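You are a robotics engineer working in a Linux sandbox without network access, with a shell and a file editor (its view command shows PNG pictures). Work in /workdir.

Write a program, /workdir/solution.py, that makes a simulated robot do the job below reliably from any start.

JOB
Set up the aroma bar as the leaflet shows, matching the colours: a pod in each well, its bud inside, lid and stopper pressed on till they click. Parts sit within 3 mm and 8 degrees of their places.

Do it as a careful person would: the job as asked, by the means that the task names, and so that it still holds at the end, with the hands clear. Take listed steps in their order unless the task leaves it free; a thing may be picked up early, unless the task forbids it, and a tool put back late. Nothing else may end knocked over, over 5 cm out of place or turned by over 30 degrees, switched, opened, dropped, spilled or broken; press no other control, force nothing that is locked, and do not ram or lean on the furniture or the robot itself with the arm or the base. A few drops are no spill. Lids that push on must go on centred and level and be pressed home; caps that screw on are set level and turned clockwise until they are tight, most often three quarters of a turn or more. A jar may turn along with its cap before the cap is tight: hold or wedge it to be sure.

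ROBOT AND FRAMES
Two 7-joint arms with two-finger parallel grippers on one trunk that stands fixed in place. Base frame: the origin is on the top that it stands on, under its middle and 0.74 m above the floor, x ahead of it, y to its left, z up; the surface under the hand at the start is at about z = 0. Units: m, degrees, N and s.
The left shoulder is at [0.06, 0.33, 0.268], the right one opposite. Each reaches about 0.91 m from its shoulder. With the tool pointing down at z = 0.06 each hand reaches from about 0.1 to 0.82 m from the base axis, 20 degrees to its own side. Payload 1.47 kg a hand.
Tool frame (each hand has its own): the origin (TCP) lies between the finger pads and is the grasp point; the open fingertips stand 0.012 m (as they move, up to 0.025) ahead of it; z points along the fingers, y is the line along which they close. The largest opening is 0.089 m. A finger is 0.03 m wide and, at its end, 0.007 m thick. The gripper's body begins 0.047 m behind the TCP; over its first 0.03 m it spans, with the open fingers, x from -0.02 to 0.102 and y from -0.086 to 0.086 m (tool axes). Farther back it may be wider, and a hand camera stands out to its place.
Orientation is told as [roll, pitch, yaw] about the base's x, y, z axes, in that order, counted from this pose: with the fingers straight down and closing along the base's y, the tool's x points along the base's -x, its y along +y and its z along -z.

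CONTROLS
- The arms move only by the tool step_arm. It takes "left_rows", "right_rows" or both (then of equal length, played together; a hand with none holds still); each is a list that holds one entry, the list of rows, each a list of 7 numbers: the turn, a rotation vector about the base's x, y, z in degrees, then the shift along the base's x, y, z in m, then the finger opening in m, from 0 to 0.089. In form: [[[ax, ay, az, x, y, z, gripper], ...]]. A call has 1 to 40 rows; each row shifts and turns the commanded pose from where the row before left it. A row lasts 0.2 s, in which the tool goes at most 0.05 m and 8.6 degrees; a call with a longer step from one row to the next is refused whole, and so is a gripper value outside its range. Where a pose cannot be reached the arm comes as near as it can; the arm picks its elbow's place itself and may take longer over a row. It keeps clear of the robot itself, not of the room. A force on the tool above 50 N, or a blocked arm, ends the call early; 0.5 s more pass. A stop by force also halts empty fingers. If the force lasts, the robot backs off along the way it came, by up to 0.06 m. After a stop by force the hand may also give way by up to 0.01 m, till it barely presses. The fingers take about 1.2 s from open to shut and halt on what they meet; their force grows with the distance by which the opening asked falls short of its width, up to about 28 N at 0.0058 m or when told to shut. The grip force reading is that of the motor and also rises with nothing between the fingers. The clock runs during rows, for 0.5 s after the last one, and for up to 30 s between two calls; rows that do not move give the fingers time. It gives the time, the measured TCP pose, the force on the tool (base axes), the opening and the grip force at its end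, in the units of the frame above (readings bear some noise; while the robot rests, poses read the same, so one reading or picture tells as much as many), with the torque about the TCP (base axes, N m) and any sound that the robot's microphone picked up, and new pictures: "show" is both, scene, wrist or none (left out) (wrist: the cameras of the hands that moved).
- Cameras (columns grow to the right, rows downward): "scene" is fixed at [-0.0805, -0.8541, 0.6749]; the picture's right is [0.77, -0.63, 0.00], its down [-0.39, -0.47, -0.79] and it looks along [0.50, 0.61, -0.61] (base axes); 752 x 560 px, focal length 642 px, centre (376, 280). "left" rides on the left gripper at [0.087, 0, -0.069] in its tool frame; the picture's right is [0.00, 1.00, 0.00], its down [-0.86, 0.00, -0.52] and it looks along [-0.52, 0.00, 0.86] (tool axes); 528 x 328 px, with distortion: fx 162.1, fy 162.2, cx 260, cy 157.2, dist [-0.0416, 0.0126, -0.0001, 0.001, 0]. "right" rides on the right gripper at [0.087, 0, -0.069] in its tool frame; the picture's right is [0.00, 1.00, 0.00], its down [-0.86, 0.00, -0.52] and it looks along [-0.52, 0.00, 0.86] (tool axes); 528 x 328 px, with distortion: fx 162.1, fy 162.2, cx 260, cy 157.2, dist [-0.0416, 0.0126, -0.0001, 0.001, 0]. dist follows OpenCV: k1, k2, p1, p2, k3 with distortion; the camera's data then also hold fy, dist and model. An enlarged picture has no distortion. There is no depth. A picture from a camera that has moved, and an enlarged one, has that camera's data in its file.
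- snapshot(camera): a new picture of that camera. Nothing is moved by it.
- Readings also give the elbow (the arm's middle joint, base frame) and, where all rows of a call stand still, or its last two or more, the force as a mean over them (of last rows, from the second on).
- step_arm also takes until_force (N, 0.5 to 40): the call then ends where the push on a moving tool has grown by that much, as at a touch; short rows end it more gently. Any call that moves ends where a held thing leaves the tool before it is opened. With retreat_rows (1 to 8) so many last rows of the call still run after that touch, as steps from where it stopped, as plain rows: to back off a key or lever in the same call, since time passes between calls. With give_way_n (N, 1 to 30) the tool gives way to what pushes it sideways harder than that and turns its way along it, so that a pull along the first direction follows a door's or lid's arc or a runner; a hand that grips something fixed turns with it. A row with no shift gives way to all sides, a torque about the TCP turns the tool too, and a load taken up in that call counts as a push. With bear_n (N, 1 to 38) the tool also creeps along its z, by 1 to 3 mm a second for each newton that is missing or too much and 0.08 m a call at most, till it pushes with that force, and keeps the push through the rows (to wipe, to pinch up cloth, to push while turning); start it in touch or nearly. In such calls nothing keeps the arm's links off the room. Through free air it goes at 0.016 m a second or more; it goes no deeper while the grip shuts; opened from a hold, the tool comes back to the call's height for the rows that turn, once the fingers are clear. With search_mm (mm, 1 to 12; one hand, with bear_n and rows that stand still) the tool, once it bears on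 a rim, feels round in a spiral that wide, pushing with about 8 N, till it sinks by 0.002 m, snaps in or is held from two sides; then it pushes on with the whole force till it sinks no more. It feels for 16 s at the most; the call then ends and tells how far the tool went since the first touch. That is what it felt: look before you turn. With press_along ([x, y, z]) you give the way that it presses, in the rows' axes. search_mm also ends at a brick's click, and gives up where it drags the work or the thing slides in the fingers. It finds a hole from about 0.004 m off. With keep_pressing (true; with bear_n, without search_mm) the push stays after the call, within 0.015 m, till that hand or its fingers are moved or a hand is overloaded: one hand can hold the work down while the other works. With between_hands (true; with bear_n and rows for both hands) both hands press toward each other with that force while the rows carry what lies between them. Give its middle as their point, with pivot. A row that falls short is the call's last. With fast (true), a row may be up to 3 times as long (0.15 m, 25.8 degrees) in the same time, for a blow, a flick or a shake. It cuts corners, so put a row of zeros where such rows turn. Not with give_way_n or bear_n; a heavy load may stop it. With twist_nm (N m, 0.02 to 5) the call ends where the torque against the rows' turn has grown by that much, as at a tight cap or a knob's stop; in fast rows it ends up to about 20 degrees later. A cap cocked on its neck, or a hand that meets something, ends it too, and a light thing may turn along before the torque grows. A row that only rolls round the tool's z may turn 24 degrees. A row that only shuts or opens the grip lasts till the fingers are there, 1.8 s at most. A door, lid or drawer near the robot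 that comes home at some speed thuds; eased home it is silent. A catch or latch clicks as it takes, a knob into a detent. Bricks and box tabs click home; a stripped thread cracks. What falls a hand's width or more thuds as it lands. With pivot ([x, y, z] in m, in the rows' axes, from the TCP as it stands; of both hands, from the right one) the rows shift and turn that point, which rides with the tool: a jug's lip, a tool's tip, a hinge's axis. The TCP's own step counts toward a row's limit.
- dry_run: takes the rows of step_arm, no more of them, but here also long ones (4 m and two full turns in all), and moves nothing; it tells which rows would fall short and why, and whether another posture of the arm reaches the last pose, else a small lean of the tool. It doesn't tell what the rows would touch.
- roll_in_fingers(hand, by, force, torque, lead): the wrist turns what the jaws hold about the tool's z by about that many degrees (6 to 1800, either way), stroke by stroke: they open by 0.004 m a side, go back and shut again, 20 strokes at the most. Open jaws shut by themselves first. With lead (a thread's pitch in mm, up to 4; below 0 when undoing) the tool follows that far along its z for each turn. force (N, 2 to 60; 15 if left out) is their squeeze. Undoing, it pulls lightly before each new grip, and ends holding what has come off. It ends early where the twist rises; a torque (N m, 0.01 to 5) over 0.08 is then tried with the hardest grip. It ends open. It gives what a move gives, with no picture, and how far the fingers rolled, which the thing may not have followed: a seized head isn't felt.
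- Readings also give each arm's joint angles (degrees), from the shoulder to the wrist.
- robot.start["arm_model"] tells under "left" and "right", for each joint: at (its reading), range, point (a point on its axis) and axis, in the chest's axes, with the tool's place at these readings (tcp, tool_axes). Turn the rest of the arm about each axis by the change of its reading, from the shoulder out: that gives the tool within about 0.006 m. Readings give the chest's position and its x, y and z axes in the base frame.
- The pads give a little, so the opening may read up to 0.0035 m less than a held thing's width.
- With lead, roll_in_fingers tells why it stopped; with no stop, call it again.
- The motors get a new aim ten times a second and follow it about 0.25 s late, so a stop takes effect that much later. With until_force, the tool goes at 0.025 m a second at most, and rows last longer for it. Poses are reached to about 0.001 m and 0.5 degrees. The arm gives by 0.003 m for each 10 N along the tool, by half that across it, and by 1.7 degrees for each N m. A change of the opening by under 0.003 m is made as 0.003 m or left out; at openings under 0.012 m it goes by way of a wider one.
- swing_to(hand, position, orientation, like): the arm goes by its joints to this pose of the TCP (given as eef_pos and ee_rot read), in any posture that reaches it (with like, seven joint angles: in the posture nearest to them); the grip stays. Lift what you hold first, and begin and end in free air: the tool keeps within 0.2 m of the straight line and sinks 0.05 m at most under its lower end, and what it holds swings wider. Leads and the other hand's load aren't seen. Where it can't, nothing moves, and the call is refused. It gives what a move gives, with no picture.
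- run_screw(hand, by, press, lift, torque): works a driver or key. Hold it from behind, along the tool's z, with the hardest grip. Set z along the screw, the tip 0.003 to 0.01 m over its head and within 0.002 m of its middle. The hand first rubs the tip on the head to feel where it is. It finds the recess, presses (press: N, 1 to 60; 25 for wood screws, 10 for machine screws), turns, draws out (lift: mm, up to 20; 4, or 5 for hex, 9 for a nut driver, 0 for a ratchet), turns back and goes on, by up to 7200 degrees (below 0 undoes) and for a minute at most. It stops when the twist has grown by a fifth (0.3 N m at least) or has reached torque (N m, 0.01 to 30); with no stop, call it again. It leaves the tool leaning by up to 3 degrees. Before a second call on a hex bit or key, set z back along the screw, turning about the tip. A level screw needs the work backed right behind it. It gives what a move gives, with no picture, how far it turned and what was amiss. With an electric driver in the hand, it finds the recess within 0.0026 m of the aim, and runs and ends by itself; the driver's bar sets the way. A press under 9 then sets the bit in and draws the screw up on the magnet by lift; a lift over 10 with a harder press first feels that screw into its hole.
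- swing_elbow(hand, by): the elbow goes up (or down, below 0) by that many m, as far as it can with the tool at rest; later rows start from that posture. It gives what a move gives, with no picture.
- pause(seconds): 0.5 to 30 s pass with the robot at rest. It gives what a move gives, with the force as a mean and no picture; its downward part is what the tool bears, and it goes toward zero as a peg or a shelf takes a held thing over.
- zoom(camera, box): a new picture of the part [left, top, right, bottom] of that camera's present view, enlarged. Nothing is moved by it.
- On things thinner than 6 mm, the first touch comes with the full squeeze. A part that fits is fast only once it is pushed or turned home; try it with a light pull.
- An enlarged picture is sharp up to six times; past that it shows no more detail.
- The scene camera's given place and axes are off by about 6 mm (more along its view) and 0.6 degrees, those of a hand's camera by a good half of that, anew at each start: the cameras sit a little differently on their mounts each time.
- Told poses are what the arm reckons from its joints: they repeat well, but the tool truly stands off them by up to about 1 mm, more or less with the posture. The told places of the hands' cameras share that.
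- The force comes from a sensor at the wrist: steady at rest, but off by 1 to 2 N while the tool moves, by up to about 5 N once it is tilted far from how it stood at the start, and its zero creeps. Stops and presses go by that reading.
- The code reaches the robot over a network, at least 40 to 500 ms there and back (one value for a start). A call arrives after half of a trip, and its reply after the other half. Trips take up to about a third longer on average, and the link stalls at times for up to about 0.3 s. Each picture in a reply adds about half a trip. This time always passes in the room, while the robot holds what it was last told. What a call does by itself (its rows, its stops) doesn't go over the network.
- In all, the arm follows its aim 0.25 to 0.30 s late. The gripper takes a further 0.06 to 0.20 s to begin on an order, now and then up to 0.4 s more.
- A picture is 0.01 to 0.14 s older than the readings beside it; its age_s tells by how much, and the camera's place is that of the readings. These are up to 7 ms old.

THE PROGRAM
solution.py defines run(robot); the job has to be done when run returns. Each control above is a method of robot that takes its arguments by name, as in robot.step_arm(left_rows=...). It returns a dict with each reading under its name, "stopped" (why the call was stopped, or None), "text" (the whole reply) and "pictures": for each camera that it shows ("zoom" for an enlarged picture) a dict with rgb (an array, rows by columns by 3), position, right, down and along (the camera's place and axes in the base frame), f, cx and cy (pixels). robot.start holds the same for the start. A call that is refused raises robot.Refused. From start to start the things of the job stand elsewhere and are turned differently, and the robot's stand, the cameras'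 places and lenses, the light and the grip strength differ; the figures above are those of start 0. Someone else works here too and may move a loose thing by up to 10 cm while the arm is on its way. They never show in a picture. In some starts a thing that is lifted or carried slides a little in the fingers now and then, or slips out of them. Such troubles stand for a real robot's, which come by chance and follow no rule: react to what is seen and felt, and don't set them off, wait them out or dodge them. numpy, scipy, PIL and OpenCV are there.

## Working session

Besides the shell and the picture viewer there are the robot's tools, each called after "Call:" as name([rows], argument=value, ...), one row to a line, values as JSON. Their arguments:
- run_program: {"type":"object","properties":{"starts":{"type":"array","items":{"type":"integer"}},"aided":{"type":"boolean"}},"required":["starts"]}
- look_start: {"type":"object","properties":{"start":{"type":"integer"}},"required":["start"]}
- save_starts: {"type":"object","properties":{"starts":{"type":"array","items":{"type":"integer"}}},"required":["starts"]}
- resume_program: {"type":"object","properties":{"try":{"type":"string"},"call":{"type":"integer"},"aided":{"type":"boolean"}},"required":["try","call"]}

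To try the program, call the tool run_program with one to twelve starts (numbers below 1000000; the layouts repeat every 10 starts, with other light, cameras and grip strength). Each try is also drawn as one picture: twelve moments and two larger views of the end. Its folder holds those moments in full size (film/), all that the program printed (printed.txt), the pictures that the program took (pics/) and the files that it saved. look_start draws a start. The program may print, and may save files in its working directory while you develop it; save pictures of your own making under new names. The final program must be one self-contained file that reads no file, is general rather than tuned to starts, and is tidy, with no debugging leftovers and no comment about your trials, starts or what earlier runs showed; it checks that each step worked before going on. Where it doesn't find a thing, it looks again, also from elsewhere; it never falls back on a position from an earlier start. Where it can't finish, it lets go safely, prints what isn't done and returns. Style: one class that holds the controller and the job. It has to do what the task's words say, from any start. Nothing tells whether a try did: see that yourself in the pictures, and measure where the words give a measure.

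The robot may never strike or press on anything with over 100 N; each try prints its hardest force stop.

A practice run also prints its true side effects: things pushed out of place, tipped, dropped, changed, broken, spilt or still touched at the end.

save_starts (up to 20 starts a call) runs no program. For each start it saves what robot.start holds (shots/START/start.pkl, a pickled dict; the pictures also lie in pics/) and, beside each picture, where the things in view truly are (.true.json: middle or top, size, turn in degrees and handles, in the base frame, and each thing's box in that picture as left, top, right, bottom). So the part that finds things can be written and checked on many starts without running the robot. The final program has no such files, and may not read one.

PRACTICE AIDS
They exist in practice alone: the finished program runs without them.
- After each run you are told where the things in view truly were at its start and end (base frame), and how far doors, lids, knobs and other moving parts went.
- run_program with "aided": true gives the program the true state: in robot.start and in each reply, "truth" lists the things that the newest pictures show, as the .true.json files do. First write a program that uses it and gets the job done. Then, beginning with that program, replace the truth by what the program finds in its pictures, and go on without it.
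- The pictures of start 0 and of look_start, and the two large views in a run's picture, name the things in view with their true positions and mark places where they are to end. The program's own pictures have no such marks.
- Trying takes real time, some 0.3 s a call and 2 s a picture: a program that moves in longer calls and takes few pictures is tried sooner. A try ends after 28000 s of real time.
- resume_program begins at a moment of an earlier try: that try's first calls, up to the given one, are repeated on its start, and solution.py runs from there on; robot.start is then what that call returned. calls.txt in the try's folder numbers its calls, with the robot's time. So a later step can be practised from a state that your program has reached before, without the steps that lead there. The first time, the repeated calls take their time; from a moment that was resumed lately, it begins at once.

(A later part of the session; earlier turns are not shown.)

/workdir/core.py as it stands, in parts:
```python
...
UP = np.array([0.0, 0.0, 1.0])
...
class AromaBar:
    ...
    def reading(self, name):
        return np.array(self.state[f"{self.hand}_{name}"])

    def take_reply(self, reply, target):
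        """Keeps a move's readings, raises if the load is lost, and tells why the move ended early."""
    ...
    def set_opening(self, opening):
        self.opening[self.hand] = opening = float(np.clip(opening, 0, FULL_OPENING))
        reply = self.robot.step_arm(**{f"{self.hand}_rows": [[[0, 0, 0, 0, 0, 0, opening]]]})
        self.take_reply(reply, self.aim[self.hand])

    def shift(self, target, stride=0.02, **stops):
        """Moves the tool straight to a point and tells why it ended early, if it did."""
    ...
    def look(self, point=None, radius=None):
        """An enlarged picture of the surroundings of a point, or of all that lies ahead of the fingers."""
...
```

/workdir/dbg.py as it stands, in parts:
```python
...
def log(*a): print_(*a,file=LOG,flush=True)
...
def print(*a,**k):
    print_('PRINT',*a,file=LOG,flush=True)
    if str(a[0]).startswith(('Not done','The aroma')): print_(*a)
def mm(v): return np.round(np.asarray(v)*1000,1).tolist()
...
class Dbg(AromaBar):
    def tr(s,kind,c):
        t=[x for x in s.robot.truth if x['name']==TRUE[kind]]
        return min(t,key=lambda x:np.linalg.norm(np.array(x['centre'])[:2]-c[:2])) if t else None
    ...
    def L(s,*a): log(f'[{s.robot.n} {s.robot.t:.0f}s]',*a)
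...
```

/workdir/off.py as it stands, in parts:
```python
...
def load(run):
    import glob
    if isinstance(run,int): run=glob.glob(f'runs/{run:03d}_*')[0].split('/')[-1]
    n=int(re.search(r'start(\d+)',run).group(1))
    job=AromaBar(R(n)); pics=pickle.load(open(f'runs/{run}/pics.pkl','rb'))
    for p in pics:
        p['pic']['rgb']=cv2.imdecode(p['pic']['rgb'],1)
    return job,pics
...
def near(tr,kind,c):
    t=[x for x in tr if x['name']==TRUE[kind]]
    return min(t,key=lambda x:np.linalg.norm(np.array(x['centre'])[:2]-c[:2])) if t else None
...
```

View /workdir/v/o.png

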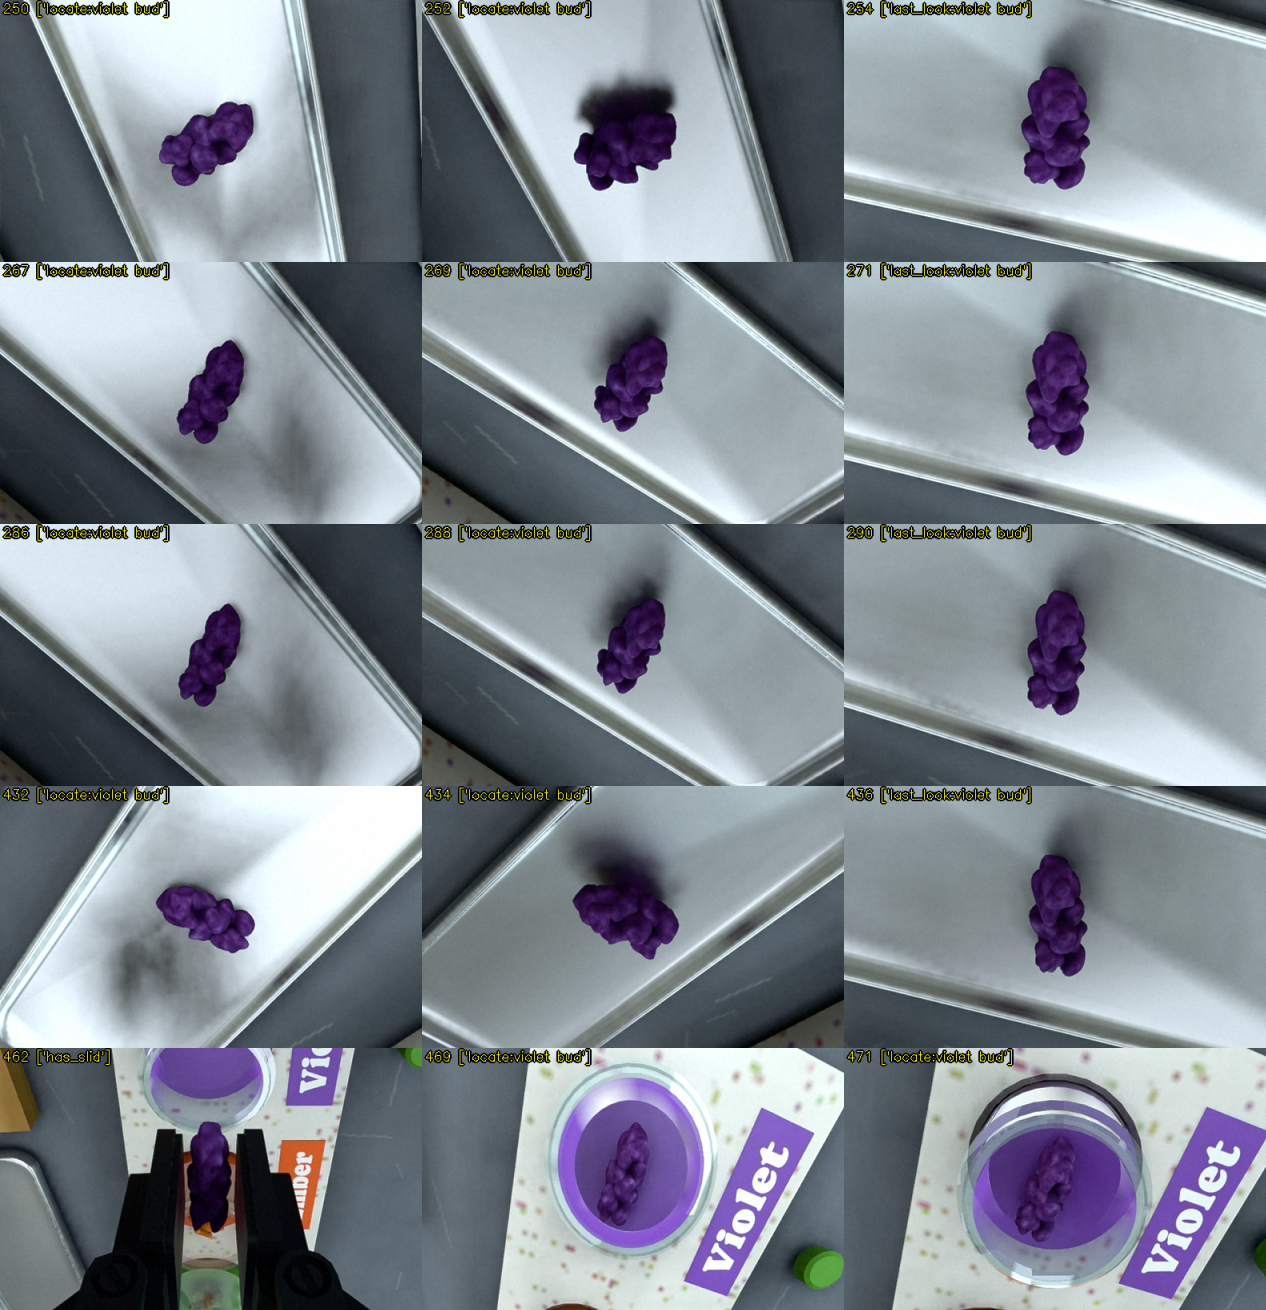

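```bash
cd /workdir && cat > T4.py <<'E'
class T(Dbg):
    def show(s,t):
        s.L(t,'cmd',round(s.opening[s.hand]*1000,1),'w',mm(s.reading('width')),'F',s.reading('grip_force'),s.reading('wrist_force'),'z',mm(s.reading('eef_pos')[2]))
    def wait(s,n=2):
        for _ in range(n):
            s.state.update(s.robot.pause(seconds=0.5));s.show('   pause')
    def run(s):
        s.hand='left';s.opening['left']=0.039
        s.show('start')
        c=s.reading('eef_pos')-0.018*UP
        for o in (0.0205,0.024,0.0199,0.0234,0.0193):
            s.set_opening(o);s.show('set')
            if o<0.021: s.wait(4);s.look(c,0.03)
        s.wait(4)
        for k in range(4):
            s.shift(s.aim['left']+0.002*UP,0.002);s.show('lift');s.wait(1)
        s.look(c,0.03)
        s.shift(s.aim['left']-0.008*UP,0.002,until_force=3);s.show('down')
        s.set_opening(0.035);s.look(c,0.03)
JOB=T
E
cat core.py dbg.py T4.py > solution.py
```

```text
(no output)
```

Call:
resume_program(try="027_start55", call=257, aided=true)

```text
start 55: the program ran to its end; ended at 433 s after 38 calls; force stops 0; side effects: none; picture: runs/028_start55/film.png
truly, at the start (base frame, m): aroma plinth middle [0.295, 0.126, 0.014], turned -139.0 degrees; aroma pod middle [0.482, 0.363, 0.024], turned -97.0 degrees; sample bud middle [0.426, 0.03, 0.014], turned -53.0 degrees; aroma pod middle [0.703, 0.239, 0.024], turned -129.0 degrees; sample bud middle [0.503, 0.114, 0.014], turned -41.0 degrees; aroma pod middle [0.593, 0.247, 0.024], turned -38.0 degrees; sample bud middle [0.465, 0.072, 0.014], turned -29.0 degrees; pod lid middle [-0.01, -0.111, 0.007], turned 158.0 degrees; pod stopper middle [0.166, 0.144, 0.011], turned -117.0 degrees; pod lid middle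 [0.151, -0.107, 0.007], turned 44.0 degrees; pod stopper middle [0.178, -0.022, 0.011], turned -157.0 degrees; pod lid middle [0.225, -0.214, 0.007], turned -40.0 degrees; pod stopper middle [0.168, -0.181, 0.011], turned 72.0 degrees; leaflet middle [0.575, -0.057, 0.133], turned -133.0 degrees; stopper block middle [0.311, -0.049, 0.008], turned -135.0 degrees; sample dish middle [0.464, 0.072, 0.006], turned -133.0 degrees
truly, at the end (base frame, m): aroma plinth middle [0.295, 0.126, 0.014], turned -139.0 degrees; aroma pod middle [0.375, 0.178, 0.042], turned -111.0 degrees; sample bud middle [0.375, 0.177, 0.044], turned 27.0 degrees; aroma pod middle [0.303, 0.117, 0.042], turned -85.0 degrees; sample bud middle [0.302, 0.115, 0.044], turned -140.0 degrees; aroma pod middle [0.231, 0.054, 0.042], turned -38.0 degrees; sample bud middle [0.465, 0.073, 0.014], turned -27.0 degrees; pod lid middle [-0.01, -0.111, 0.007], turned 158.0 degrees; pod stopper middle [0.166, 0.144, 0.011], turned -117.0 degrees; pod lid middle [0.151, -0.107, 0.007], turned 44.0 degrees; pod stopper middle [0.178, -0.022, 0.011], turned -157.0 degrees; pod lid middle [0.225, -0.214, 0.007], turned -40.0 degrees; pod stopper middle [0.168, -0.181, 0.011], turned 72.0 degrees; sample dish middle [0.464, 0.072, 0.006], turned -133.0 degrees; leaflet middle [0.575, -0.057, 0.133], turned -133.0 degrees; stopper block middle [0.311, -0.049, 0.008], turned -135.0 degrees
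```

```bash
cd /workdir && cat runs/028*/log.txt
```

```text
[0 0s] start cmd 39.0 w 39.5 F 0.0 [ 0.  -0.1 -0.4] z 32.8
[1 394s] set cmd 20.5 w 21.3 F 1.1 [ 0.  -0.1 -0.4] z 32.8
[2 396s]    pause cmd 20.5 w 21.3 F 1.2 [ 0.  -0.1 -0.3] z 32.8
[3 397s]    pause cmd 20.5 w 21.3 F 1.2 [ 0.1  0.1 -0.3] z 32.8
[4 398s]    pause cmd 20.5 w 21.3 F 1.4 [ 0.1 -0.1 -0.2] z 32.8
[5 399s]    pause cmd 20.5 w 21.3 F 0.8 [-0.1  0.  -0.2] z 32.8
[7 401s] set cmd 24.0 w 23.9 F 0.1 [ 0.  -0.1 -0.4] z 32.7
[8 402s] set cmd 19.9 w 20.9 F 1.7 [ 0.  -0.1 -0.2] z 32.8
[9 403s]    pause cmd 19.9 w 20.9 F 1.9 [ 0.1 -0.1 -0.2] z 32.8
[10 404s]    pause cmd 19.9 w 20.9 F 1.4 [ 0.1  0.  -0.1] z 32.8
[11 406s]    pause cmd 19.9 w 20.9 F 1.7 [ 0.  -0.1  0. ] z 32.8
[12 407s]    pause cmd 19.9 w 20.9 F 1.4 [ 0.  -0.1 -0.1] z 32.8
[14 409s] set cmd 23.4 w 23.6 F 0.1 [ 0.  -0.1 -0.4] z 32.7
[15 410s] set cmd 19.3 w 19.8 F 3.1 [ 0.  -0.1 -0.2] z 32.8
[16 411s]    pause cmd 19.3 w 19.8 F 3.0 [ 0.  -0.1 -0.2] z 32.8
[17 412s]    pause cmd 19.3 w 19.8 F 2.9 [ 0.1 -0.1 -0.2] z 32.8
[18 413s]    pause cmd 19.3 w 19.8 F 3.1 [ 0.1 -0.1 -0.1] z 32.8
[19 414s]    pause cmd 19.3 w 19.8 F 3.1 [ 0.   0.  -0.2] z 32.8
[21 416s]    pause cmd 19.3 w 19.8 F 2.9 [ 0.2 -0.1 -0.2] z 32.8
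[22 417s]    pause cmd 19.3 w 19.8 F 2.6 [ 0.1 -0.2 -0.1] z 32.8
[23 418s]    pause cmd 19.3 w 19.8 F 3.4 [ 0.1 -0.1 -0.2] z 32.8
[24 420s]    pause cmd 19.3 w 19.8 F 3.6 [ 0.1  0.  -0.1] z 32.8
[25 421s] lift cmd 19.3 w 19.8 F 3.4 [ 0.  -0.1 -0.4] z 34.7
[26 422s]    pause cmd 19.3 w 19.8 F 3.1 [ 0.   0.  -0.4] z 34.6
[27 423s] lift cmd 19.3 w 19.8 F 2.9 [ 0.1 -0.1  0.1] z 36.8
[28 424s]    pause cmd 19.3 w 19.8 F 3.6 [0.2 0.  0.1] z 36.6
[29 425s] lift cmd 19.3 w 19.8 F 3.0 [-0.2 -0.2 -0.6] z 38.8
[30 427s]    pause cmd 19.3 w 19.8 F 3.9 [-0.2 -0.1 -0.5] z 38.6
[31 428s] lift cmd 19.3 w 19.8 F 2.8 [ 0.2  0.1 -0.7] z 40.9
[32 429s]    pause cmd 19.3 w 19.8 F 3.0 [ 0.2  0.1 -0.6] z 40.6
[34 431s] down cmd 19.3 w 19.8 F 3.3 [ 0.1  0.  -0.1] z 32.7
```

```bash
cd /workdir && cat > T4.py <<'E'
class T(Dbg):
    def show(s,t):
        s.L(t,'cmd',round(s.opening[s.hand]*1000,1),'w',mm(s.reading('width')),'F',s.reading('grip_force'),s.reading('wrist_force'),'z',mm(s.reading('eef_pos')[2]))
    def tru(s,c):
        s.look(c,0.04);t=s.tr('bud',c);s.L('    true',t['centre'],t['tilt'],t['yaw'])
    def run(s):
        s.hand='left';s.opening['left']=0.039
        p=s.reading('eef_pos');c=p-0.018*UP
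        for stride in (0.002,0.002,0.004,0.004,0.008,0.008,0.015,0.015,0.015):
            s.set_opening(0.0234);s.set_opening(0.0193);s.show('set')
            if s.reading('grip_force')<0.8: break
            s.shift(p+0.03*UP,stride);s.show(f'lift {stride}');s.tru(c+0.015*UP)
            if s.reading('grip_force')<0.6: break
            s.shift(p+0.0005*UP,0.004,until_force=3);s.show('down')
            s.set_opening(0.03);s.tru(c)
            s.shift(p,0.002,until_force=3)
JOB=T
E
cat core.py dbg.py T4.py > solution.py
```

```text
(no output)
```

Call:
resume_program(try="027_start55", call=257, aided=true)

```text
start 55: the program ran to its end; ended at 397 s after 4 calls; force stops 0; side effects: aroma bud purple is still touched; picture: runs/029_start55/film.png
truly, at the start (base frame, m): aroma plinth middle [0.295, 0.126, 0.014], turned -139.0 degrees; aroma pod middle [0.482, 0.363, 0.024], turned -97.0 degrees; sample bud middle [0.426, 0.03, 0.014], turned -53.0 degrees; aroma pod middle [0.703, 0.239, 0.024], turned -129.0 degrees; sample bud middle [0.503, 0.114, 0.014], turned -41.0 degrees; aroma pod middle [0.593, 0.247, 0.024], turned -38.0 degrees; sample bud middle [0.465, 0.072, 0.014], turned -29.0 degrees; pod lid middle [-0.01, -0.111, 0.007], turned 158.0 degrees; pod stopper middle [0.166, 0.144, 0.011], turned -117.0 degrees; pod lid middle [0.151, -0.107, 0.007], turned 44.0 degrees; pod stopper middle [0.178, -0.022, 0.011], turned -157.0 degrees; pod lid middle [0.225, -0.214, 0.007], turned -40.0 degrees; pod stopper middle [0.168, -0.181, 0.011], turned 72.0 degrees; leaflet middle [0.575, -0.057, 0.133], turned -133.0 degrees; stopper block middle [0.311, -0.049, 0.008], turned -135.0 degrees; sample dish middle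 [0.464, 0.072, 0.006], turned -133.0 degrees
truly, at the end (base frame, m): aroma plinth middle [0.295, 0.126, 0.014], turned -139.0 degrees; aroma pod middle [0.375, 0.178, 0.042], turned -111.0 degrees; sample bud middle [0.375, 0.177, 0.044], turned 27.0 degrees; aroma pod middle [0.303, 0.117, 0.042], turned -85.0 degrees; sample bud middle [0.302, 0.115, 0.044], turned -140.0 degrees; aroma pod middle [0.231, 0.054, 0.042], turned -38.0 degrees; sample bud middle [0.465, 0.072, 0.014], turned -27.0 degrees; pod lid middle [-0.01, -0.111, 0.007], turned 158.0 degrees; pod stopper middle [0.166, 0.144, 0.011], turned -117.0 degrees; pod lid middle [0.151, -0.107, 0.007], turned 44.0 degrees; pod stopper middle [0.178, -0.022, 0.011], turned -157.0 degrees; pod lid middle [0.225, -0.214, 0.007], turned -40.0 degrees; pod stopper middle [0.168, -0.181, 0.011], turned 72.0 degrees; sample dish middle [0.464, 0.072, 0.006], turned -133.0 degrees; leaflet middle [0.575, -0.057, 0.133], turned -133.0 degrees; stopper block middle [0.311, -0.049, 0.008], turned -135.0 degrees
```

```bash
cd /workdir && cat runs/029*/log.txt
```

```text
  [2] STOP stopped in row 1 (left hand): the held thing left the tool; the commanded pose is now the measured o [([0.4632, 0.0728, 0.0326], 0.0281, 0.5), ([0.2042, -0.7249, 0.3796], 0.0141, 0.1)]
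[2 396s] set cmd 19.3 w 28.1 F 0.5 [ 0.   0.  -0.4] z 32.6
```

```bash
cd /workdir && cat > T4.py <<'E'
class T(Dbg):
    def show(s,t):
        s.L(t,'cmd',round(s.opening[s.hand]*1000,1),'w',mm(s.reading('width')),'F',s.reading('grip_force'),s.reading('wrist_force'),'z',mm(s.reading('eef_pos')[2]))
        if s.state.get('stopped'): log(s.state['text'][:600])
    def tru(s,c):
        s.look(c,0.04);t=s.tr('bud',c);s.L('    true',t['centre'],t['tilt'],t['yaw'])
    def wait(s,n=2):
        for _ in range(n):
            s.state.update(s.robot.pause(seconds=0.5));s.show('   pause')
    def st(s,o): s.set_opening(o);s.show('set')
    def run(s):
        s.hand='left';s.opening['left']=0.039
        p=s.reading('eef_pos');c=p-0.018*UP
        s.st(0.0234);s.st(0.0193);s.wait(3);s.tru(c)
        s.st(0.03);s.tru(c)
        for stride in (0.002,0.004,0.008,0.015,0.015,0.015):
            s.st(0.0198)
            if s.reading('grip_force')<0.8: break
            s.shift(p+0.03*UP,stride);s.show(f'lift {stride}');s.tru(c+0.015*UP)
            if s.reading('grip_force')<0.6: break
            s.shift(p+0.0005*UP,0.004,until_force=3);s.show('down')
            s.st(0.03);s.tru(c)
            s.shift(p,0.002,until_force=3)
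        s.st(0.035)
JOB=T
E
cat core.py dbg.py T4.py > solution.py
```

```text
(no output)
```

Call:
resume_program(try="027_start55", call=257, aided=true)

```text
start 55: the program ran to its end; ended at 426 s after 28 calls; force stops 0; side effects: none; picture: runs/030_start55/film.png
truly, at the start (base frame, m): aroma plinth middle [0.295, 0.126, 0.014], turned -139.0 degrees; aroma pod middle [0.482, 0.363, 0.024], turned -97.0 degrees; sample bud middle [0.426, 0.03, 0.014], turned -53.0 degrees; aroma pod middle [0.703, 0.239, 0.024], turned -129.0 degrees; sample bud middle [0.503, 0.114, 0.014], turned -41.0 degrees; aroma pod middle [0.593, 0.247, 0.024], turned -38.0 degrees; sample bud middle [0.465, 0.072, 0.014], turned -29.0 degrees; pod lid middle [-0.01, -0.111, 0.007], turned 158.0 degrees; pod stopper middle [0.166, 0.144, 0.011], turned -117.0 degrees; pod lid middle [0.151, -0.107, 0.007], turned 44.0 degrees; pod stopper middle [0.178, -0.022, 0.011], turned -157.0 degrees; pod lid middle [0.225, -0.214, 0.007], turned -40.0 degrees; pod stopper middle [0.168, -0.181, 0.011], turned 72.0 degrees; leaflet middle [0.575, -0.057, 0.133], turned -133.0 degrees; stopper block middle [0.311, -0.049, 0.008], turned -135.0 degrees; sample dish middle [0.464, 0.072, 0.006], turned -133.0 degrees
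truly, at the end (base frame, m): aroma plinth middle [0.295, 0.126, 0.014], turned -139.0 degrees; aroma pod middle [0.375, 0.178, 0.042], turned -111.0 degrees; sample bud middle [0.375, 0.177, 0.044], turned 27.0 degrees; aroma pod middle [0.303, 0.117, 0.042], turned -85.0 degrees; sample bud middle [0.302, 0.115, 0.044], turned -140.0 degrees; aroma pod middle [0.231, 0.054, 0.042], turned -38.0 degrees; sample bud middle [0.46, 0.064, 0.013], turned -28.0 degrees; pod lid middle [-0.01, -0.111, 0.007], turned 158.0 degrees; pod stopper middle [0.166, 0.144, 0.011], turned -117.0 degrees; pod lid middle [0.151, -0.107, 0.007], turned 44.0 degrees; pod stopper middle [0.178, -0.022, 0.011], turned -157.0 degrees; pod lid middle [0.225, -0.214, 0.007], turned -40.0 degrees; pod stopper middle [0.168, -0.181, 0.011], turned 72.0 degrees; sample dish middle [0.464, 0.072, 0.006], turned -133.0 degrees; leaflet middle [0.575, -0.057, 0.133], turned -133.0 degrees; stopper block middle [0.311, -0.049, 0.008], turned -135.0 degrees
```

```bash
cd /workdir && cat runs/030*/log.txt
```

```text
[1 394s] set cmd 23.4 w 23.6 F 0.1 [ 0.1  0.  -0.4] z 32.7
  [2] STOP stopped in row 1 (left hand): the held thing left the tool; the commanded pose is now the measured o [([0.4632, 0.0728, 0.0326], 0.0281, 0.5), ([0.2042, -0.7249, 0.3796], 0.0141, 0.1)]
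[2 396s] set cmd 19.3 w 28.1 F 0.5 [ 0.   0.  -0.4] z 32.6
clock: 396.4
left_eef_pos: [0.4632, 0.0728, 0.0326]
left_ee_rot: [0.1, -0.1, 152.5]
left_wrist_force: [0.0, 0.0, -0.4]
left_mean force: [0.05, -0.07, -0.42]
left_torque: [-0.01, 0.01, 0.0]
left_width: 0.0281
left_grip_force: 0.5
left_joint angles: [31.4, 20.4, 1.1, 126.6, -0.6, 33.1, 5.4]
left_elbow: [0.1891, 0.2501, 0.5241]
right_eef_pos: [0.2042, -0.7249, 0.3796]
right_ee_rot: [-0.1, 0.0, 110.1]
right_wrist_force: [0.0, 0.1, 0.2]
right_mean force: [-0.04, 0.16, 0.1]
right_torque: [-0.02, 0.0, 0.01]
right_width: 0.0141
right_grip_force: 0.1
right_joint angles: [-66.8, -10.4, -2.8, 103.2, -0.4
[3 398s]    pause cmd 19.3 w 19.8 F 1.4 [ 0.1 -0.1 -0.3] z 32.7
[4 399s]    pause cmd 19.3 w 19.8 F 1.4 [ 0.  -0.1 -0.5] z 32.7
[5 400s]    pause cmd 19.3 w 19.8 F 1.3 [ 0.  -0.1 -0.4] z 32.7
[6 400s]     true [0.465, 0.072, 0.014] 0 -27.0
[7 402s] set cmd 30.0 w 29.6 F 0.1 [ 0.1 -0.1 -0.5] z 32.6
[8 402s]     true [0.465, 0.072, 0.014] 0 -27.0
[9 403s] set cmd 19.8 w 20.1 F 1.0 [ 0.   0.1 -0.4] z 32.6
[10 407s] lift 0.002 cmd 19.8 w 20.1 F 0.6 [ 0.2  0.  -0.5] z 63.1
[11 407s]     true [0.464, 0.072, 0.045] 0 -27.0
[12 410s] down cmd 19.8 w 20.1 F 0.8 [-0.2 -0.2  0.1] z 32.6
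[13 411s] set cmd 30.0 w 30.0 F 0.0 [ 0.   0.  -0.2] z 32.8
[14 411s]     true [0.465, 0.073, 0.014] 0 -27.0
  [16] STOP stopped in row 1 (left hand): the held thing left the tool; the commanded pose is now the measured o [([0.4633, 0.0726, 0.0328], 0.0224, 0.9), ([0.2042, -0.7249, 0.3796], 0.0141, 0.0)]
[16 414s] set cmd 19.8 w 22.4 F 0.9 [ 0.2  0.1 -0.3] z 32.8
clock: 414.4
left_eef_pos: [0.4633, 0.0726, 0.0328]
left_ee_rot: [0.1, -0.1, 152.5]
left_wrist_force: [0.2, 0.1, -0.3]
left_mean force: [0.08, -0.03, -0.2]
left_torque: [-0.02, 0.03, 0.0]
left_width: 0.0224
left_grip_force: 0.9
left_joint angles: [31.2, 20.3, 1.3, 126.6, -0.7, 33.2, 5.5]
left_elbow: [0.189, 0.2511, 0.525]
right_eef_pos: [0.2042, -0.7249, 0.3796]
right_ee_rot: [-0.1, 0.0, 110.1]
right_wrist_force: [0.0, 0.1, 0.0]
right_mean force: [-0.07, 0.17, 0.05]
right_torque: [-0.02, -0.01, 0.01]
right_width: 0.0141
right_grip_force: 0.0
right_joint angles: [-66.8, -10.4, -2.8, 103.2, -0.4
[17 417s] lift 0.004 cmd 19.8 w 20.1 F 1.0 [ 0.  -0.3 -0.4] z 62.4
[18 417s]     true [0.464, 0.072, 0.044] 0 -27.0
[19 419s] down cmd 19.8 w 20.1 F 0.8 [ 0.1  0.1 -0.3] z 33.2
[20 420s] set cmd 30.0 w 29.6 F 0.0 [ 0.   0.1 -0.4] z 33.2
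[21 420s]     true [0.464, 0.072, 0.014] 0 -27.0
[23 423s] set cmd 19.8 w 20.1 F 1.0 [ 0.1  0.1 -0.2] z 32.0
[24 424s] lift 0.008 cmd 19.8 w 20.1 F 0.3 [ 0.1 -0.1 -0.4] z 62.5
[25 424s]     true [0.464, 0.072, 0.044] 0 -27.0
[26 426s] set cmd 35.0 w 35.0 F 0.1 [ 0.1  0.  -0.4] z 62.1
```

```bash
cd /workdir && cat > T4.py <<'E'
class T(Dbg):
    def run(s):
        s.hand='left';s.opening['left']=0.039
        p=s.reading('eef_pos');c=p-0.018*UP
        for cmd in (0.0215,0.021,0.0205,0.020,0.019):
            out=[]
            for k in range(16):
                s.set_opening(cmd+(0.004,0.007,0.012,0.005)[k%4])
                s.set_opening(cmd);e=bool(s.state['stopped']);w=s.reading('width');f=s.reading('grip_force')
                r=s.robot.step_arm(left_rows=[[[0,0,0,0,0,z,cmd] for z in (0.001,0.001,0,-0.001,-0.001)]]);s.take_reply(r,p)
                out.append(f"{'E' if e else ''}{w*1000:.1f}/{f}{'L' if r['stopped'] else ''}/{s.reading('grip_force')}")
                if r['stopped']: s.shift(p,0.002,until_force=3)
            log(cmd,' '.join(out))
        s.set_opening(0.035);s.look(c,0.03)
JOB=T
E
cat core.py dbg.py T4.py > solution.py
```

```text
(no output)
```

Call:
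resume_program(try="027_start55", call=257)

```text
start 55: the program ran to its end; ended at 734 s after 247 calls; force stops 0; side effects: aroma bud purple broken; picture: runs/031_start55/film.png
truly, at the start (base frame, m): aroma plinth middle [0.295, 0.126, 0.014], turned -139.0 degrees; aroma pod middle [0.482, 0.363, 0.024], turned -97.0 degrees; sample bud middle [0.426, 0.03, 0.014], turned -53.0 degrees; aroma pod middle [0.703, 0.239, 0.024], turned -129.0 degrees; sample bud middle [0.503, 0.114, 0.014], turned -41.0 degrees; aroma pod middle [0.593, 0.247, 0.024], turned -38.0 degrees; sample bud middle [0.465, 0.072, 0.014], turned -29.0 degrees; pod lid middle [-0.01, -0.111, 0.007], turned 158.0 degrees; pod stopper middle [0.166, 0.144, 0.011], turned -117.0 degrees; pod lid middle [0.151, -0.107, 0.007], turned 44.0 degrees; pod stopper middle [0.178, -0.022, 0.011], turned -157.0 degrees; pod lid middle [0.225, -0.214, 0.007], turned -40.0 degrees; pod stopper middle [0.168, -0.181, 0.011], turned 72.0 degrees; leaflet middle [0.575, -0.057, 0.133], turned -133.0 degrees; stopper block middle [0.311, -0.049, 0.008], turned -135.0 degrees; sample dish middle [0.464, 0.072, 0.006], turned -133.0 degrees
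truly, at the end (base frame, m): aroma plinth middle [0.295, 0.126, 0.014], turned -139.0 degrees; aroma pod middle [0.375, 0.178, 0.042], turned -111.0 degrees; sample bud middle [0.375, 0.177, 0.044], turned 27.0 degrees; aroma pod middle [0.303, 0.117, 0.042], turned -85.0 degrees; sample bud middle [0.302, 0.115, 0.044], turned -140.0 degrees; aroma pod middle [0.231, 0.054, 0.042], turned -38.0 degrees; sample bud middle [0.467, 0.072, 0.014], turned -27.0 degrees; pod lid middle [-0.01, -0.111, 0.007], turned 158.0 degrees; pod stopper middle [0.166, 0.144, 0.011], turned -117.0 degrees; pod lid middle [0.151, -0.107, 0.007], turned 44.0 degrees; pod stopper middle [0.178, -0.022, 0.011], turned -157.0 degrees; pod lid middle [0.225, -0.214, 0.007], turned -40.0 degrees; pod stopper middle [0.168, -0.181, 0.011], turned 72.0 degrees; sample dish middle [0.464, 0.072, 0.006], turned -133.0 degrees; leaflet middle [0.575, -0.057, 0.133], turned -133.0 degrees; stopper block middle [0.311, -0.049, 0.008], turned -135.0 degrees
```

```bash
cd /workdir && grep -v STOP runs/031*/log.txt
```

```text
0.0215 21.7/0.5/0.9 19.4/14.0L/0.7 21.7/0.6/0.4 22.0/1.2/0.8 22.0/0.2/1.3 22.4/0.6/0.6 21.7/0.0/0.7 21.7/0.5/0.8 22.0/0.7/0.5 22.0/0.4/0.9 21.3/0.6/0.7 21.7/0.5/0.4 21.7/0.2/1.3 22.0/0.5/0.6 22.0/0.1/0.3 21.7/0.4/1.0
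0.021 18.2/13.5L/0.2 21.3/0.6/0.8 21.3/0.8/0.9 21.3/0.2/0.3 21.3/0.2/0.1 21.3/0.1/0.1 21.3/0.1/0.1 21.3/0.1/0.1 21.3/0.1/0.0 21.3/0.1/0.2 21.3/0.1/0.1 21.3/0.0/0.0 21.3/0.1/0.1 21.3/0.0/0.1 21.3/0.1/0.1 21.7/0.1/0.1
0.0205 20.9/0.8/0.0 20.9/0.3/1.0 21.3/0.4/0.2 20.5/1.0/0.4 20.5/0.5/0.7 20.9/0.1/0.4 21.3/0.6/0.8 20.5/0.9/0.4 20.5/0.2/0.3 20.9/0.0/0.6 20.9/0.7/0.8 21.3/0.5/0.2 20.5/0.3/1.1 20.9/0.4/0.6 20.9/0.7/0.7 21.3/0.5/0.5
0.02 20.5/0.6/0.8 E23.6/0.0/0.6 20.1/0.4/0.5 20.5/0.3/0.9 20.5/0.4/0.2 19.8/0.5/0.4 20.1/0.4/0.2 20.1/0.8/0.8 20.5/0.5/0.7 20.5/0.6/0.5 19.8/0.3/0.7 20.1/0.0/0.5 20.5/0.6/0.5 20.5/0.5/0.5 20.5/0.6/0.6 19.8/0.0/0.7
0.019 19.4/1.3/0.9 17.9/7.2L/0.1 19.8/0.1/0.3 18.6/0.7/0.6 18.6/0.4/0.5 19.4/0.5/0.4 19.4/1.0/0.4 19.8/0.3/0.3 18.6/0.7/0.1 18.6/0.7/0.8 19.4/0.4/0.8 19.4/0.6/0.5 19.8/0.2/0.1 18.6/0.6/1.0 18.6/0.8/0.3 19.4/0.5/1.0
```

```bash
cd /workdir && cat > T4.py <<'E'
class T(Dbg):
    def run(s):
        s.hand='left';s.opening['left']=0.039
        s.shift(s.reading('eef_pos')+0.05*UP)
        p=s.reading('eef_pos')
        for cmd in (0.0215,0.021,0.0205,0.020,0.019):
            out=[]
            for k in range(24):
                s.set_opening(cmd+(0.004,0.007,0.012,0.005)[k%4]);t=s.state['clock']
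                s.set_opening(cmd);e=bool(s.state['stopped']);w=s.reading('width');f=s.reading('grip_force')
                out.append(f"{'E' if e else ''}{w*1000:.1f}/{f}/{s.state['clock']-t:.1f}s")
            log(cmd,' '.join(out))
JOB=T
E
cat core.py dbg.py T4.py > solution.py
```

```text
(no output)
```

Call:
resume_program(try="027_start55", call=257)

```text
start 55: the program ran to its end; ended at 694 s after 243 calls; force stops 0; side effects: none; picture: runs/032_start55/film.png
truly, at the start (base frame, m): aroma plinth middle [0.295, 0.126, 0.014], turned -139.0 degrees; aroma pod middle [0.482, 0.363, 0.024], turned -97.0 degrees; sample bud middle [0.426, 0.03, 0.014], turned -53.0 degrees; aroma pod middle [0.703, 0.239, 0.024], turned -129.0 degrees; sample bud middle [0.503, 0.114, 0.014], turned -41.0 degrees; aroma pod middle [0.593, 0.247, 0.024], turned -38.0 degrees; sample bud middle [0.465, 0.072, 0.014], turned -29.0 degrees; pod lid middle [-0.01, -0.111, 0.007], turned 158.0 degrees; pod stopper middle [0.166, 0.144, 0.011], turned -117.0 degrees; pod lid middle [0.151, -0.107, 0.007], turned 44.0 degrees; pod stopper middle [0.178, -0.022, 0.011], turned -157.0 degrees; pod lid middle [0.225, -0.214, 0.007], turned -40.0 degrees; pod stopper middle [0.168, -0.181, 0.011], turned 72.0 degrees; leaflet middle [0.575, -0.057, 0.133], turned -133.0 degrees; stopper block middle [0.311, -0.049, 0.008], turned -135.0 degrees; sample dish middle [0.464, 0.072, 0.006], turned -133.0 degrees
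truly, at the end (base frame, m): aroma plinth middle [0.295, 0.126, 0.014], turned -139.0 degrees; aroma pod middle [0.375, 0.178, 0.042], turned -111.0 degrees; sample bud middle [0.375, 0.177, 0.044], turned 27.0 degrees; aroma pod middle [0.303, 0.117, 0.042], turned -85.0 degrees; sample bud middle [0.302, 0.115, 0.044], turned -140.0 degrees; aroma pod middle [0.231, 0.054, 0.042], turned -38.0 degrees; sample bud middle [0.465, 0.072, 0.014], turned -29.0 degrees; pod lid middle [-0.01, -0.111, 0.007], turned 158.0 degrees; pod stopper middle [0.166, 0.144, 0.011], turned -117.0 degrees; pod lid middle [0.151, -0.107, 0.007], turned 44.0 degrees; pod stopper middle [0.178, -0.022, 0.011], turned -157.0 degrees; pod lid middle [0.225, -0.214, 0.007], turned -40.0 degrees; pod stopper middle [0.168, -0.181, 0.011], turned 72.0 degrees; sample dish middle [0.464, 0.072, 0.006], turned -133.0 degrees; leaflet middle [0.575, -0.057, 0.133], turned -133.0 degrees; stopper block middle [0.311, -0.049, 0.008], turned -135.0 degrees
```

```bash
cd /workdir && grep -v STOP runs/032*/log.txt
```

```text
0.0215 21.7/0.0/1.1s 21.7/0.0/1.2s 21.7/0.1/1.4s 21.7/0.0/1.4s 21.7/0.1/1.1s 21.7/0.0/1.4s 21.7/0.1/1.4s 21.7/0.0/1.1s 21.7/0.1/1.2s 21.7/0.0/1.5s 21.7/0.0/1.1s 21.7/0.0/1.1s 21.7/0.0/1.2s 21.7/0.0/1.1s 21.7/0.0/1.1s 21.7/0.2/1.1s 21.7/0.1/1.1s 21.7/0.1/1.1s 21.7/0.1/1.3s 21.7/0.0/1.1s 21.7/0.0/1.1s 21.7/0.1/1.1s 21.7/0.1/1.4s 21.7/0.0/1.4s
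0.021 20.5/0.0/1.4s 20.5/0.1/1.1s 20.5/0.0/1.3s 20.5/0.0/1.1s 20.5/0.1/1.5s 20.5/0.0/1.1s 20.5/0.1/1.3s 20.5/0.1/1.1s 20.5/0.0/1.5s 20.5/0.2/1.1s 20.5/0.1/1.2s 20.5/0.0/1.2s 20.5/0.0/0.9s 20.5/0.0/1.1s 20.5/0.1/1.3s 20.5/0.0/1.1s 20.5/0.1/1.5s 20.5/0.0/1.3s 20.5/0.1/1.4s 20.5/0.1/1.2s 20.5/0.0/1.5s 20.5/0.0/1.1s 20.5/0.0/1.4s 20.5/0.1/1.2s
0.0205 20.5/0.0/1.1s 20.5/0.1/1.4s 20.5/0.1/1.4s 20.5/0.0/1.3s 20.5/0.0/1.2s 20.5/0.0/1.4s 20.5/0.1/1.1s 20.5/0.2/1.5s 20.5/0.1/1.2s 20.5/0.1/1.1s 20.5/0.0/1.3s 20.5/0.1/1.1s 20.5/0.0/0.9s 20.5/0.0/1.1s 20.5/0.0/1.3s 20.5/0.1/1.1s 20.5/0.0/1.1s 20.5/0.1/1.1s 20.5/0.0/1.3s 20.5/0.1/1.2s 20.5/0.0/1.1s 20.5/0.1/1.4s 20.5/0.1/1.4s 20.5/0.0/1.2s
0.02 20.5/0.0/1.1s 20.5/0.1/1.2s 20.5/0.2/1.4s 20.5/0.1/1.1s 20.5/0.0/1.2s 20.5/0.0/1.1s 20.5/0.2/1.1s 20.5/0.1/1.1s 20.5/0.1/1.2s 20.5/0.1/1.1s 20.5/0.1/1.1s 20.5/0.0/1.4s 20.5/0.1/1.1s 20.5/0.0/1.1s 20.5/0.0/1.3s 20.5/0.1/1.6s 20.5/0.1/1.5s 20.5/0.1/1.4s 20.5/0.0/1.4s 20.5/0.0/1.2s 20.5/0.0/1.2s 20.5/0.1/1.2s 20.5/0.2/1.1s 20.5/0.1/1.1s
0.019 18.2/0.2/1.2s 18.2/0.0/1.1s 18.2/0.1/1.3s 18.2/0.0/1.1s 18.2/0.0/1.5s 18.2/0.1/1.1s 18.2/0.0/1.3s 18.2/0.1/1.2s 18.2/0.0/1.5s 18.2/0.0/1.1s 18.2/0.1/1.4s 18.2/0.0/1.2s 18.2/0.1/1.5s 18.2/0.0/1.4s 18.2/0.1/1.4s 18.2/0.1/1.1s 18.2/0.1/1.5s 18.2/0.1/1.2s 18.2/0.0/1.3s 18.2/0.0/1.1s 18.2/0.1/1.4s 18.2/0.0/1.1s 18.2/0.2/1.1s 18.2/0.1/1.1s
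```

```bash
cd /workdir
cat T3.py; for r in 024 025 026; do for d in runs/${r}_*; do echo $d; grep -h "DROP" $d/log.txt | cut -c1-170; done; done
```

```text
class T(Dbg):
    def rows(s,poses):
        p,fr=s.aim['left'],s.tool_pose('left')[1];rows=[]
        for t,f in poses:
            rows.append([*np.degrees(Rotation.from_matrix(f@fr.T).as_rotvec()),*(t-p),s.opening['left']]);p,fr=t,f
        e=s.take_reply(s.robot.step_arm(left_rows=[np.array(rows).tolist()],until_force=12),p);assert not e,e
    def get(s,kind,c):
        t=s.tr(kind,c);assert 0<t['centre'][2]<0.2,t
        return np.array(t['centre']),t
    def down(s,t,f,h=0.06,force=6):
        s.swing(t+h*UP,f,s.postures('left',(t+h*UP)[None],f[None])[0][0]);s.shift(t,0.005,until_force=force)
        assert np.linalg.norm(s.reading('eef_pos')-t)<0.006,'blocked'
    def up(s,h=0.07): assert not s.shift(s.aim['left']+h*UP,0.025)
    def run(s):
        s.hand='left';P=np.array([.45,.27,.024]);F=s.tool_frame;rng=np.random.default_rng(int(abs(s.joints('right').sum())*10))
        s.shift(np.r_[s.aim['left'][:2],0.3]);s.travel(np.array([.42,.1,.25]),F(180));s.robot.snapshot(camera='left')
        c,_=s.get('pod',np.array([.483,.161]));b,bt=s.get('bud',np.array([.46,-.097]));h=0.018*UP
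        s.down(c+h,F(180));s.set_opening(.045);s.up();s.down(P+h,F(180));s.set_opening(.08);s.up()
        for it in range(40):
            v=it%4;yaw=(bt['yaw']-90)%180+90
            tp,sp={0:(0,0),1:(0,10),2:(30,30),3:(0,30)}[v]
            spot=np.array([0,0,.0187]) if v!=2 else np.array([-0.004,0,.0205])
            f=F(yaw,tp);s.set_opening(.04);s.down(b-f@spot,f,0.09);s.set_opening(rng.choice([.0205,.0198]));s.up(0.09)
            f=F(rng.uniform(120,220),sp);t=P+0.1*UP;s.swing(t,f,s.postures('left',t[None],f[None])[0][0]);s.robot.snapshot(camera='left')
            c,_=s.get('pod',P);b,bt=s.get('bud',t);gf=s.reading('grip_force');off=b-t;assert np.linalg.norm(off)<0.03,'lost'
            held=(bt['tilt'],round((bt['yaw']-s.reading('ee_rot')[2]+90)%180-90))
            goal=np.r_[c[:2]+rng.uniform(-.0007,.0007,2),.048+{0:.0075,1:.008,2:.001,3:.004}[v]]
            s.down(goal-off,f,0.02,3);z=s.get('bud',c)[0][2]
            s.set_opening(.032 if v<2 else .0245);s.up(0.06)
            b,bt=s.get('bud',c);c,_=s.get('pod',P);s.L('DROP',v,'z',b[2],bt['tilt'],mm(b-c)[:2],'gf',gf,held,'from',z)
            assert b[2]>0.02,'outside'
            f=F(90,-55);spot=np.array([0,0,.0215])-0.008*f[2];s.set_opening(.08);s.down(c-f@spot,f,0.07);s.set_opening(.045);s.up(0.015)
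            ax=f.T@UP;out=s.unit(F(90,35)@ax*[1,1,0]);pod=s.parts[0]
            at=lambda p,d,e=0.004:(P*[1,1,0]+d*out+(s.rest_height(pod,F(90,p)@ax)+e)*UP-F(90,p)@spot,F(90,p))
            s.rows([at(p,d,0.012) for p,d in zip(np.linspace(-48,25,12),np.linspace(0,0.07,12))]+[at(p,0.07) for p in np.linspace(28,64,10)]+[at(64,d,e) for d,e in zip(np.linspace(0.065,0.02,6),np.linspace(.004,.02,6))])
            s.rows([at(p,0.01,0.025) for p in np.linspace(57,-55,15)])
            s.down(P-f@spot,f,0.03);s.set_opening(.08);s.up()
            t=P+0.08*out+0.13*UP;s.travel(t,F(180));s.robot.snapshot(camera='left');b,bt=s.get('bud',P)
            assert b[2]<0.012 and 0.06<np.linalg.norm((b-P)[:2])<0.25,('bad bud',bt)
JOB=T
runs/024_start0
runs/025_start0
runs/025_start10
[22 43s] DROP 0 z 0.026 0 [2.0, -1.0] gf 2.0 (0, 0) from 0.055
runs/025_start20
[22 46s] DROP 0 z 0.026 180 [-4.0, 6.0] gf 1.4 (0, 0) from 0.055
runs/026_start0
[22 43s] DROP 0 z 0.026 0 [-1.0, 2.0] gf 1.5 (0, 0) from 0.056
[47 98s] DROP 1 z 0.026 60 [1.0, 1.0] gf 1.0 (61, 0) from 0.056
[72 154s] DROP 2 z 0.026 180 [1.0, 3.0] gf 1.8 (120, 1) from 0.049
[97 208s] DROP 3 z 0.026 120 [2.0, 1.0] gf 1.5 (116, 0) from 0.052
[122 260s] DROP 0 z 0.026 120 [0.0, -6.0] gf 2.0 (60, 0) from 0.055
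runs/026_start10
[22 42s] DROP 0 z 0.026 60 [-4.0, 4.0] gf 1.8 (0, 0) from 0.056
[47 95s] DROP 1 z 0.026 120 [3.0, 0.0] gf 1.8 (120, 0) from 0.057
[72 152s] DROP 2 z 0.026 120 [2.0, -5.0] gf 1.9 (120, 0) from 0.049
[97 206s] DROP 3 z 0.026 60 [3.0, -1.0] gf 2.2 (64, 0) from 0.053
runs/026_start20
[22 44s] DROP 0 z 0.026 120 [-3.0, 4.0] gf 1.3 (0, 0) from 0.055
[47 100s] DROP 1 z 0.026 60 [0.0, 1.0] gf 1.7 (60, 0) from 0.057
[72 157s] DROP 2 z 0.026 180 [-3.0, 1.0] gf 1.6 (59, 0) from 0.049
[97 215s] DROP 3 z 0.026 120 [4.0, -1.0] gf 1.3 (116, 0) from 0.053
[122 270s] DROP 0 z 0.026 60 [3.0, 2.0] gf 2.1 (180, 0) from 0.056
[147 324s] DROP 1 z 0.026 180 [-3.0, 0.0] gf 2.9 (170, 0) from 0.056
[172 383s] DROP 2 z 0.026 0 [2.0, 4.0] gf 1.9 (0, 0) from 0.049
[197 438s] DROP 3 z 0.026 60 [3.0, -1.0] gf 3.1 (65, 1) from 0.052
[222 494s] DROP 0 z 0.026 60 [-4.0, -1.0] gf 1.3 (60, -1) from 0.055
[247 547s] DROP 1 z 0.026 60 [3.0, 1.0] gf 2.1 (60, 0) from 0.056
[272 602s] DROP 2 z 0.026 120 [3.0, -2.0] gf 1.3 (120, 0) from 0.049
[297 660s] DROP 3 z 0.026 0 [-1.0, 1.0] gf 1.9 (30, 0) from 0.053
[322 718s] DROP 0 z 0.026 0 [3.0, 0.0] gf 1.9 (120, 0) from 0.056
[347 773s] DROP 1 z 0.026 180 [3.0, -1.0] gf 1.8 (170, 0) from 0.056
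[372 829s] DROP 2 z 0.026 60 [3.0, 2.0] gf 1.7 (60, 0) from 0.049
[397 886s] DROP 3 z 0.026 120 [1.0, -3.0] gf 1.4 (116, 0) from 0.052
[422 941s] DROP 0 z 0.026 120 [0.0, 2.0] gf 1.6 (120, 0) from 0.056
[447 996s] DROP 1 z 0.026 60 [2.0, -2.0] gf 2.5 (61, 1) from 0.056
```

```bash
cd /workdir && export OMP_NUM_THREADS=1 OPENBLAS_NUM_THREADS=1 && cat > drops.py <<'E'
import pickle,glob,sys,numpy as np
from off import near,mm
for d in sorted(sum((glob.glob(f'runs/{r}_*') for r in sys.argv[1:]),[])):
    pics=pickle.load(open(d+'/pics.pkl','rb'))
    for k,p in enumerate(pics[:-1]):
        if p['tag'] and p['tag'][0].endswith('bud') and p['held'] and not pics[k+1]['held']:
            tcp,fr=p['tool'];b=near(p['truth'],'bud',tcp);c=near(p['truth'],'pod',tcp)
            if not b or not c: continue
            o=np.array(b['centre'])-c['centre']
            if np.hypot(*o[:2])>0.02: continue
            e=near(pics[k+1]['truth'],'bud',tcp)
            print(d[5:],p['n'],p['tag'][0][8:],'tilt %.0f'%np.degrees(np.arccos(-fr[2,2])),'off',mm([o[:2]@fr[:2,0],o[:2]@fr[:2,1]]),'inhand',mm(fr.T@(b['centre']-tcp)),b['tilt'],'end',e['centre'][2],mm(fr.T@(np.array(e['centre'])-c['centre']))[:2],'STAND' if e['centre'][2]>0.047 else '')
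E
python3 drops.py 017 027
```

```text
017_start0 163 green bud tilt 0 off [-0.9, -2.1] inhand [-1.6, -0.1, 19.4] 0 end 0.044 [-2.2, 7.3] 
017_start0 187 orange bud tilt 0 off [-1.5, -1.3] inhand [0.1, -0.5, 18.8] 0 end 0.044 [2.7, -1.7] 
017_start0 219 violet bud tilt 21 off [4.1, 1.1] inhand [1.2, 0.4, 19.2] 21 end 0.052 [-4.7, 1.5] STAND
017_start9 159 green bud tilt 0 off [-0.6, -0.8] inhand [0.8, -0.4, 19.6] 0 end 0.044 [3.6, -0.1] 
017_start9 184 orange bud tilt 0 off [0.6, 0.8] inhand [-0.3, 0.1, 19.4] 0 end 0.044 [2.5, -1.7] 
017_start9 212 violet bud tilt 0 off [0.8, -0.6] inhand [0.7, 0.2, 18.4] 0 end 0.044 [-3.2, 5.9] 
027_start50 151 green bud tilt 0 off [1.4, -0.1] inhand [1.3, -0.3, 18.9] 0 end 0.044 [1.4, -0.1] 
027_start50 174 orange bud tilt 0 off [0.0, 0.0] inhand [0.4, -0.9, 19.5] 0 end 0.044 [2.7, 6.1] 
027_start50 215 violet bud tilt 0 off [1.5, 1.3] inhand [2.1, -0.4, 19.0] 61 end 0.043 [2.8, -0.2] 
027_start51 165 green bud tilt 10 off [0.9, -1.0] inhand [-2.9, -0.0, 21.2] 0 end 0.044 [3.2, -2.1] 
027_start51 193 orange bud tilt 10 off [0.7, 0.7] inhand [-4.8, -0.6, 20.5] 0 end 0.044 [1.1, 2.1] 
027_start51 218 violet bud tilt 0 off [0.0, 0.0] inhand [1.4, 0.8, 19.0] 0 end 0.044 [-4.1, 3.0] 
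027_start52 172 green bud tilt 0 off [1.0, 0.2] inhand [0.1, -0.7, 18.8] 0 end 0.044 [0.2, -1.0] 
027_start52 198 orange bud tilt 10 off [1.2, -0.8] inhand [5.2, 0.5, 20.1] 0 end 0.052 [-12.5, -1.4] STAND
027_start52 301 orange bud tilt 0 off [-0.2, 1.0] inhand [-0.5, 1.1, 18.6] 120 end 0.052 [9.3, 0.0] STAND
027_start52 387 violet bud tilt 0 off [0.0, 0.0] inhand [-1.2, -0.3, 17.8] 0 end 0.044 [0.9, -3.9] 
027_start53 153 green bud tilt 10 off [1.0, 0.3] inhand [5.5, -0.0, 20.7] 0 end 0.044 [-1.3, -0.3] 
027_start53 179 orange bud tilt 10 off [0.9, -0.3] inhand [6.1, 0.5, 19.5] 0 end 0.052 [-7.2, 2.6] STAND
027_start53 330 orange bud tilt 10 off [0.3, 1.0] inhand [3.7, 0.6, 21.2] 60 end 0.052 [4.5, 0.4] STAND
027_start53 403 orange bud tilt 10 off [1.2, 0.7] inhand [-4.3, -0.5, 20.6] 1 end 0.044 [-3.4, 1.1] 
027_start53 428 violet bud tilt 0 off [0.7, -1.2] inhand [2.6, -0.3, 18.8] 0 end 0.044 [-2.3, -4.6] 
027_start54 179 green bud tilt 20 off [-0.4, -1.3] inhand [5.1, -0.3, 21.6] 0 end 0.053 [5.1, -0.7] STAND
027_start55 157 green bud tilt 10 off [2.0, -0.9] inhand [-2.1, -0.5, 21.0] 0 end 0.052 [-6.7, -0.8] STAND
027_start55 216 green bud tilt 0 off [0.7, -0.8] inhand [0.4, -0.4, 18.6] 60 end 0.044 [-0.7, 0.8] 
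027_start55 239 orange bud tilt 0 off [-0.8, -0.7] inhand [-0.7, -0.1, 19.2] 0 end 0.044 [-1.4, 0.1] 
027_start55 462 violet bud tilt 0 off [1.5, 1.3] inhand [2.3, 0.1, 18.4] 0 end 0.044 [-2.9, -1.2] 
027_start56 154 green bud tilt 0 off [-1.0, -0.2] inhand [-0.9, 0.5, 19.1] 0 end 0.044 [2.0, -5.7] 
027_start56 179 orange bud tilt 0 off [0.8, 1.2] inhand [1.2, 0.2, 17.7] 0 end 0.044 [-2.0, -0.3] 
027_start56 203 violet bud tilt 0 off [-2.0, -0.3] inhand [-2.0, -0.3, 18.0] 0 end 0.044 [2.1, -0.6] 
027_start57 148 green bud tilt 10 off [-0.6, -0.8] inhand [3.8, 0.0, 19.1] 4 end 0.044 [3.0, 1.1] 
027_start57 177 orange bud tilt 1 off [1.5, -1.3] inhand [0.2, -0.2, 17.8] 1 end 0.044 [-1.4, -8.0] 
027_start57 204 violet bud tilt 0 off [0.6, 0.8] inhand [2.0, 0.0, 18.0] 0 end 0.044 [-0.5, -2.2] 
027_start59 189 green bud tilt 0 off [0.3, 2.2] inhand [1.9, -0.1, 18.0] 0 end 0.044 [3.6, -0.0] 
027_start59 216 orange bud tilt 0 off [0.6, 0.8] inhand [1.0, 1.0, 18.1] 0 end 0.044 [2.0, 1.1] 
027_start59 241 violet bud tilt 0 off [0.3, -1.4] inhand [0.4, 0.4, 19.0] 0 end 0.044 [2.5, 1.9] 
```

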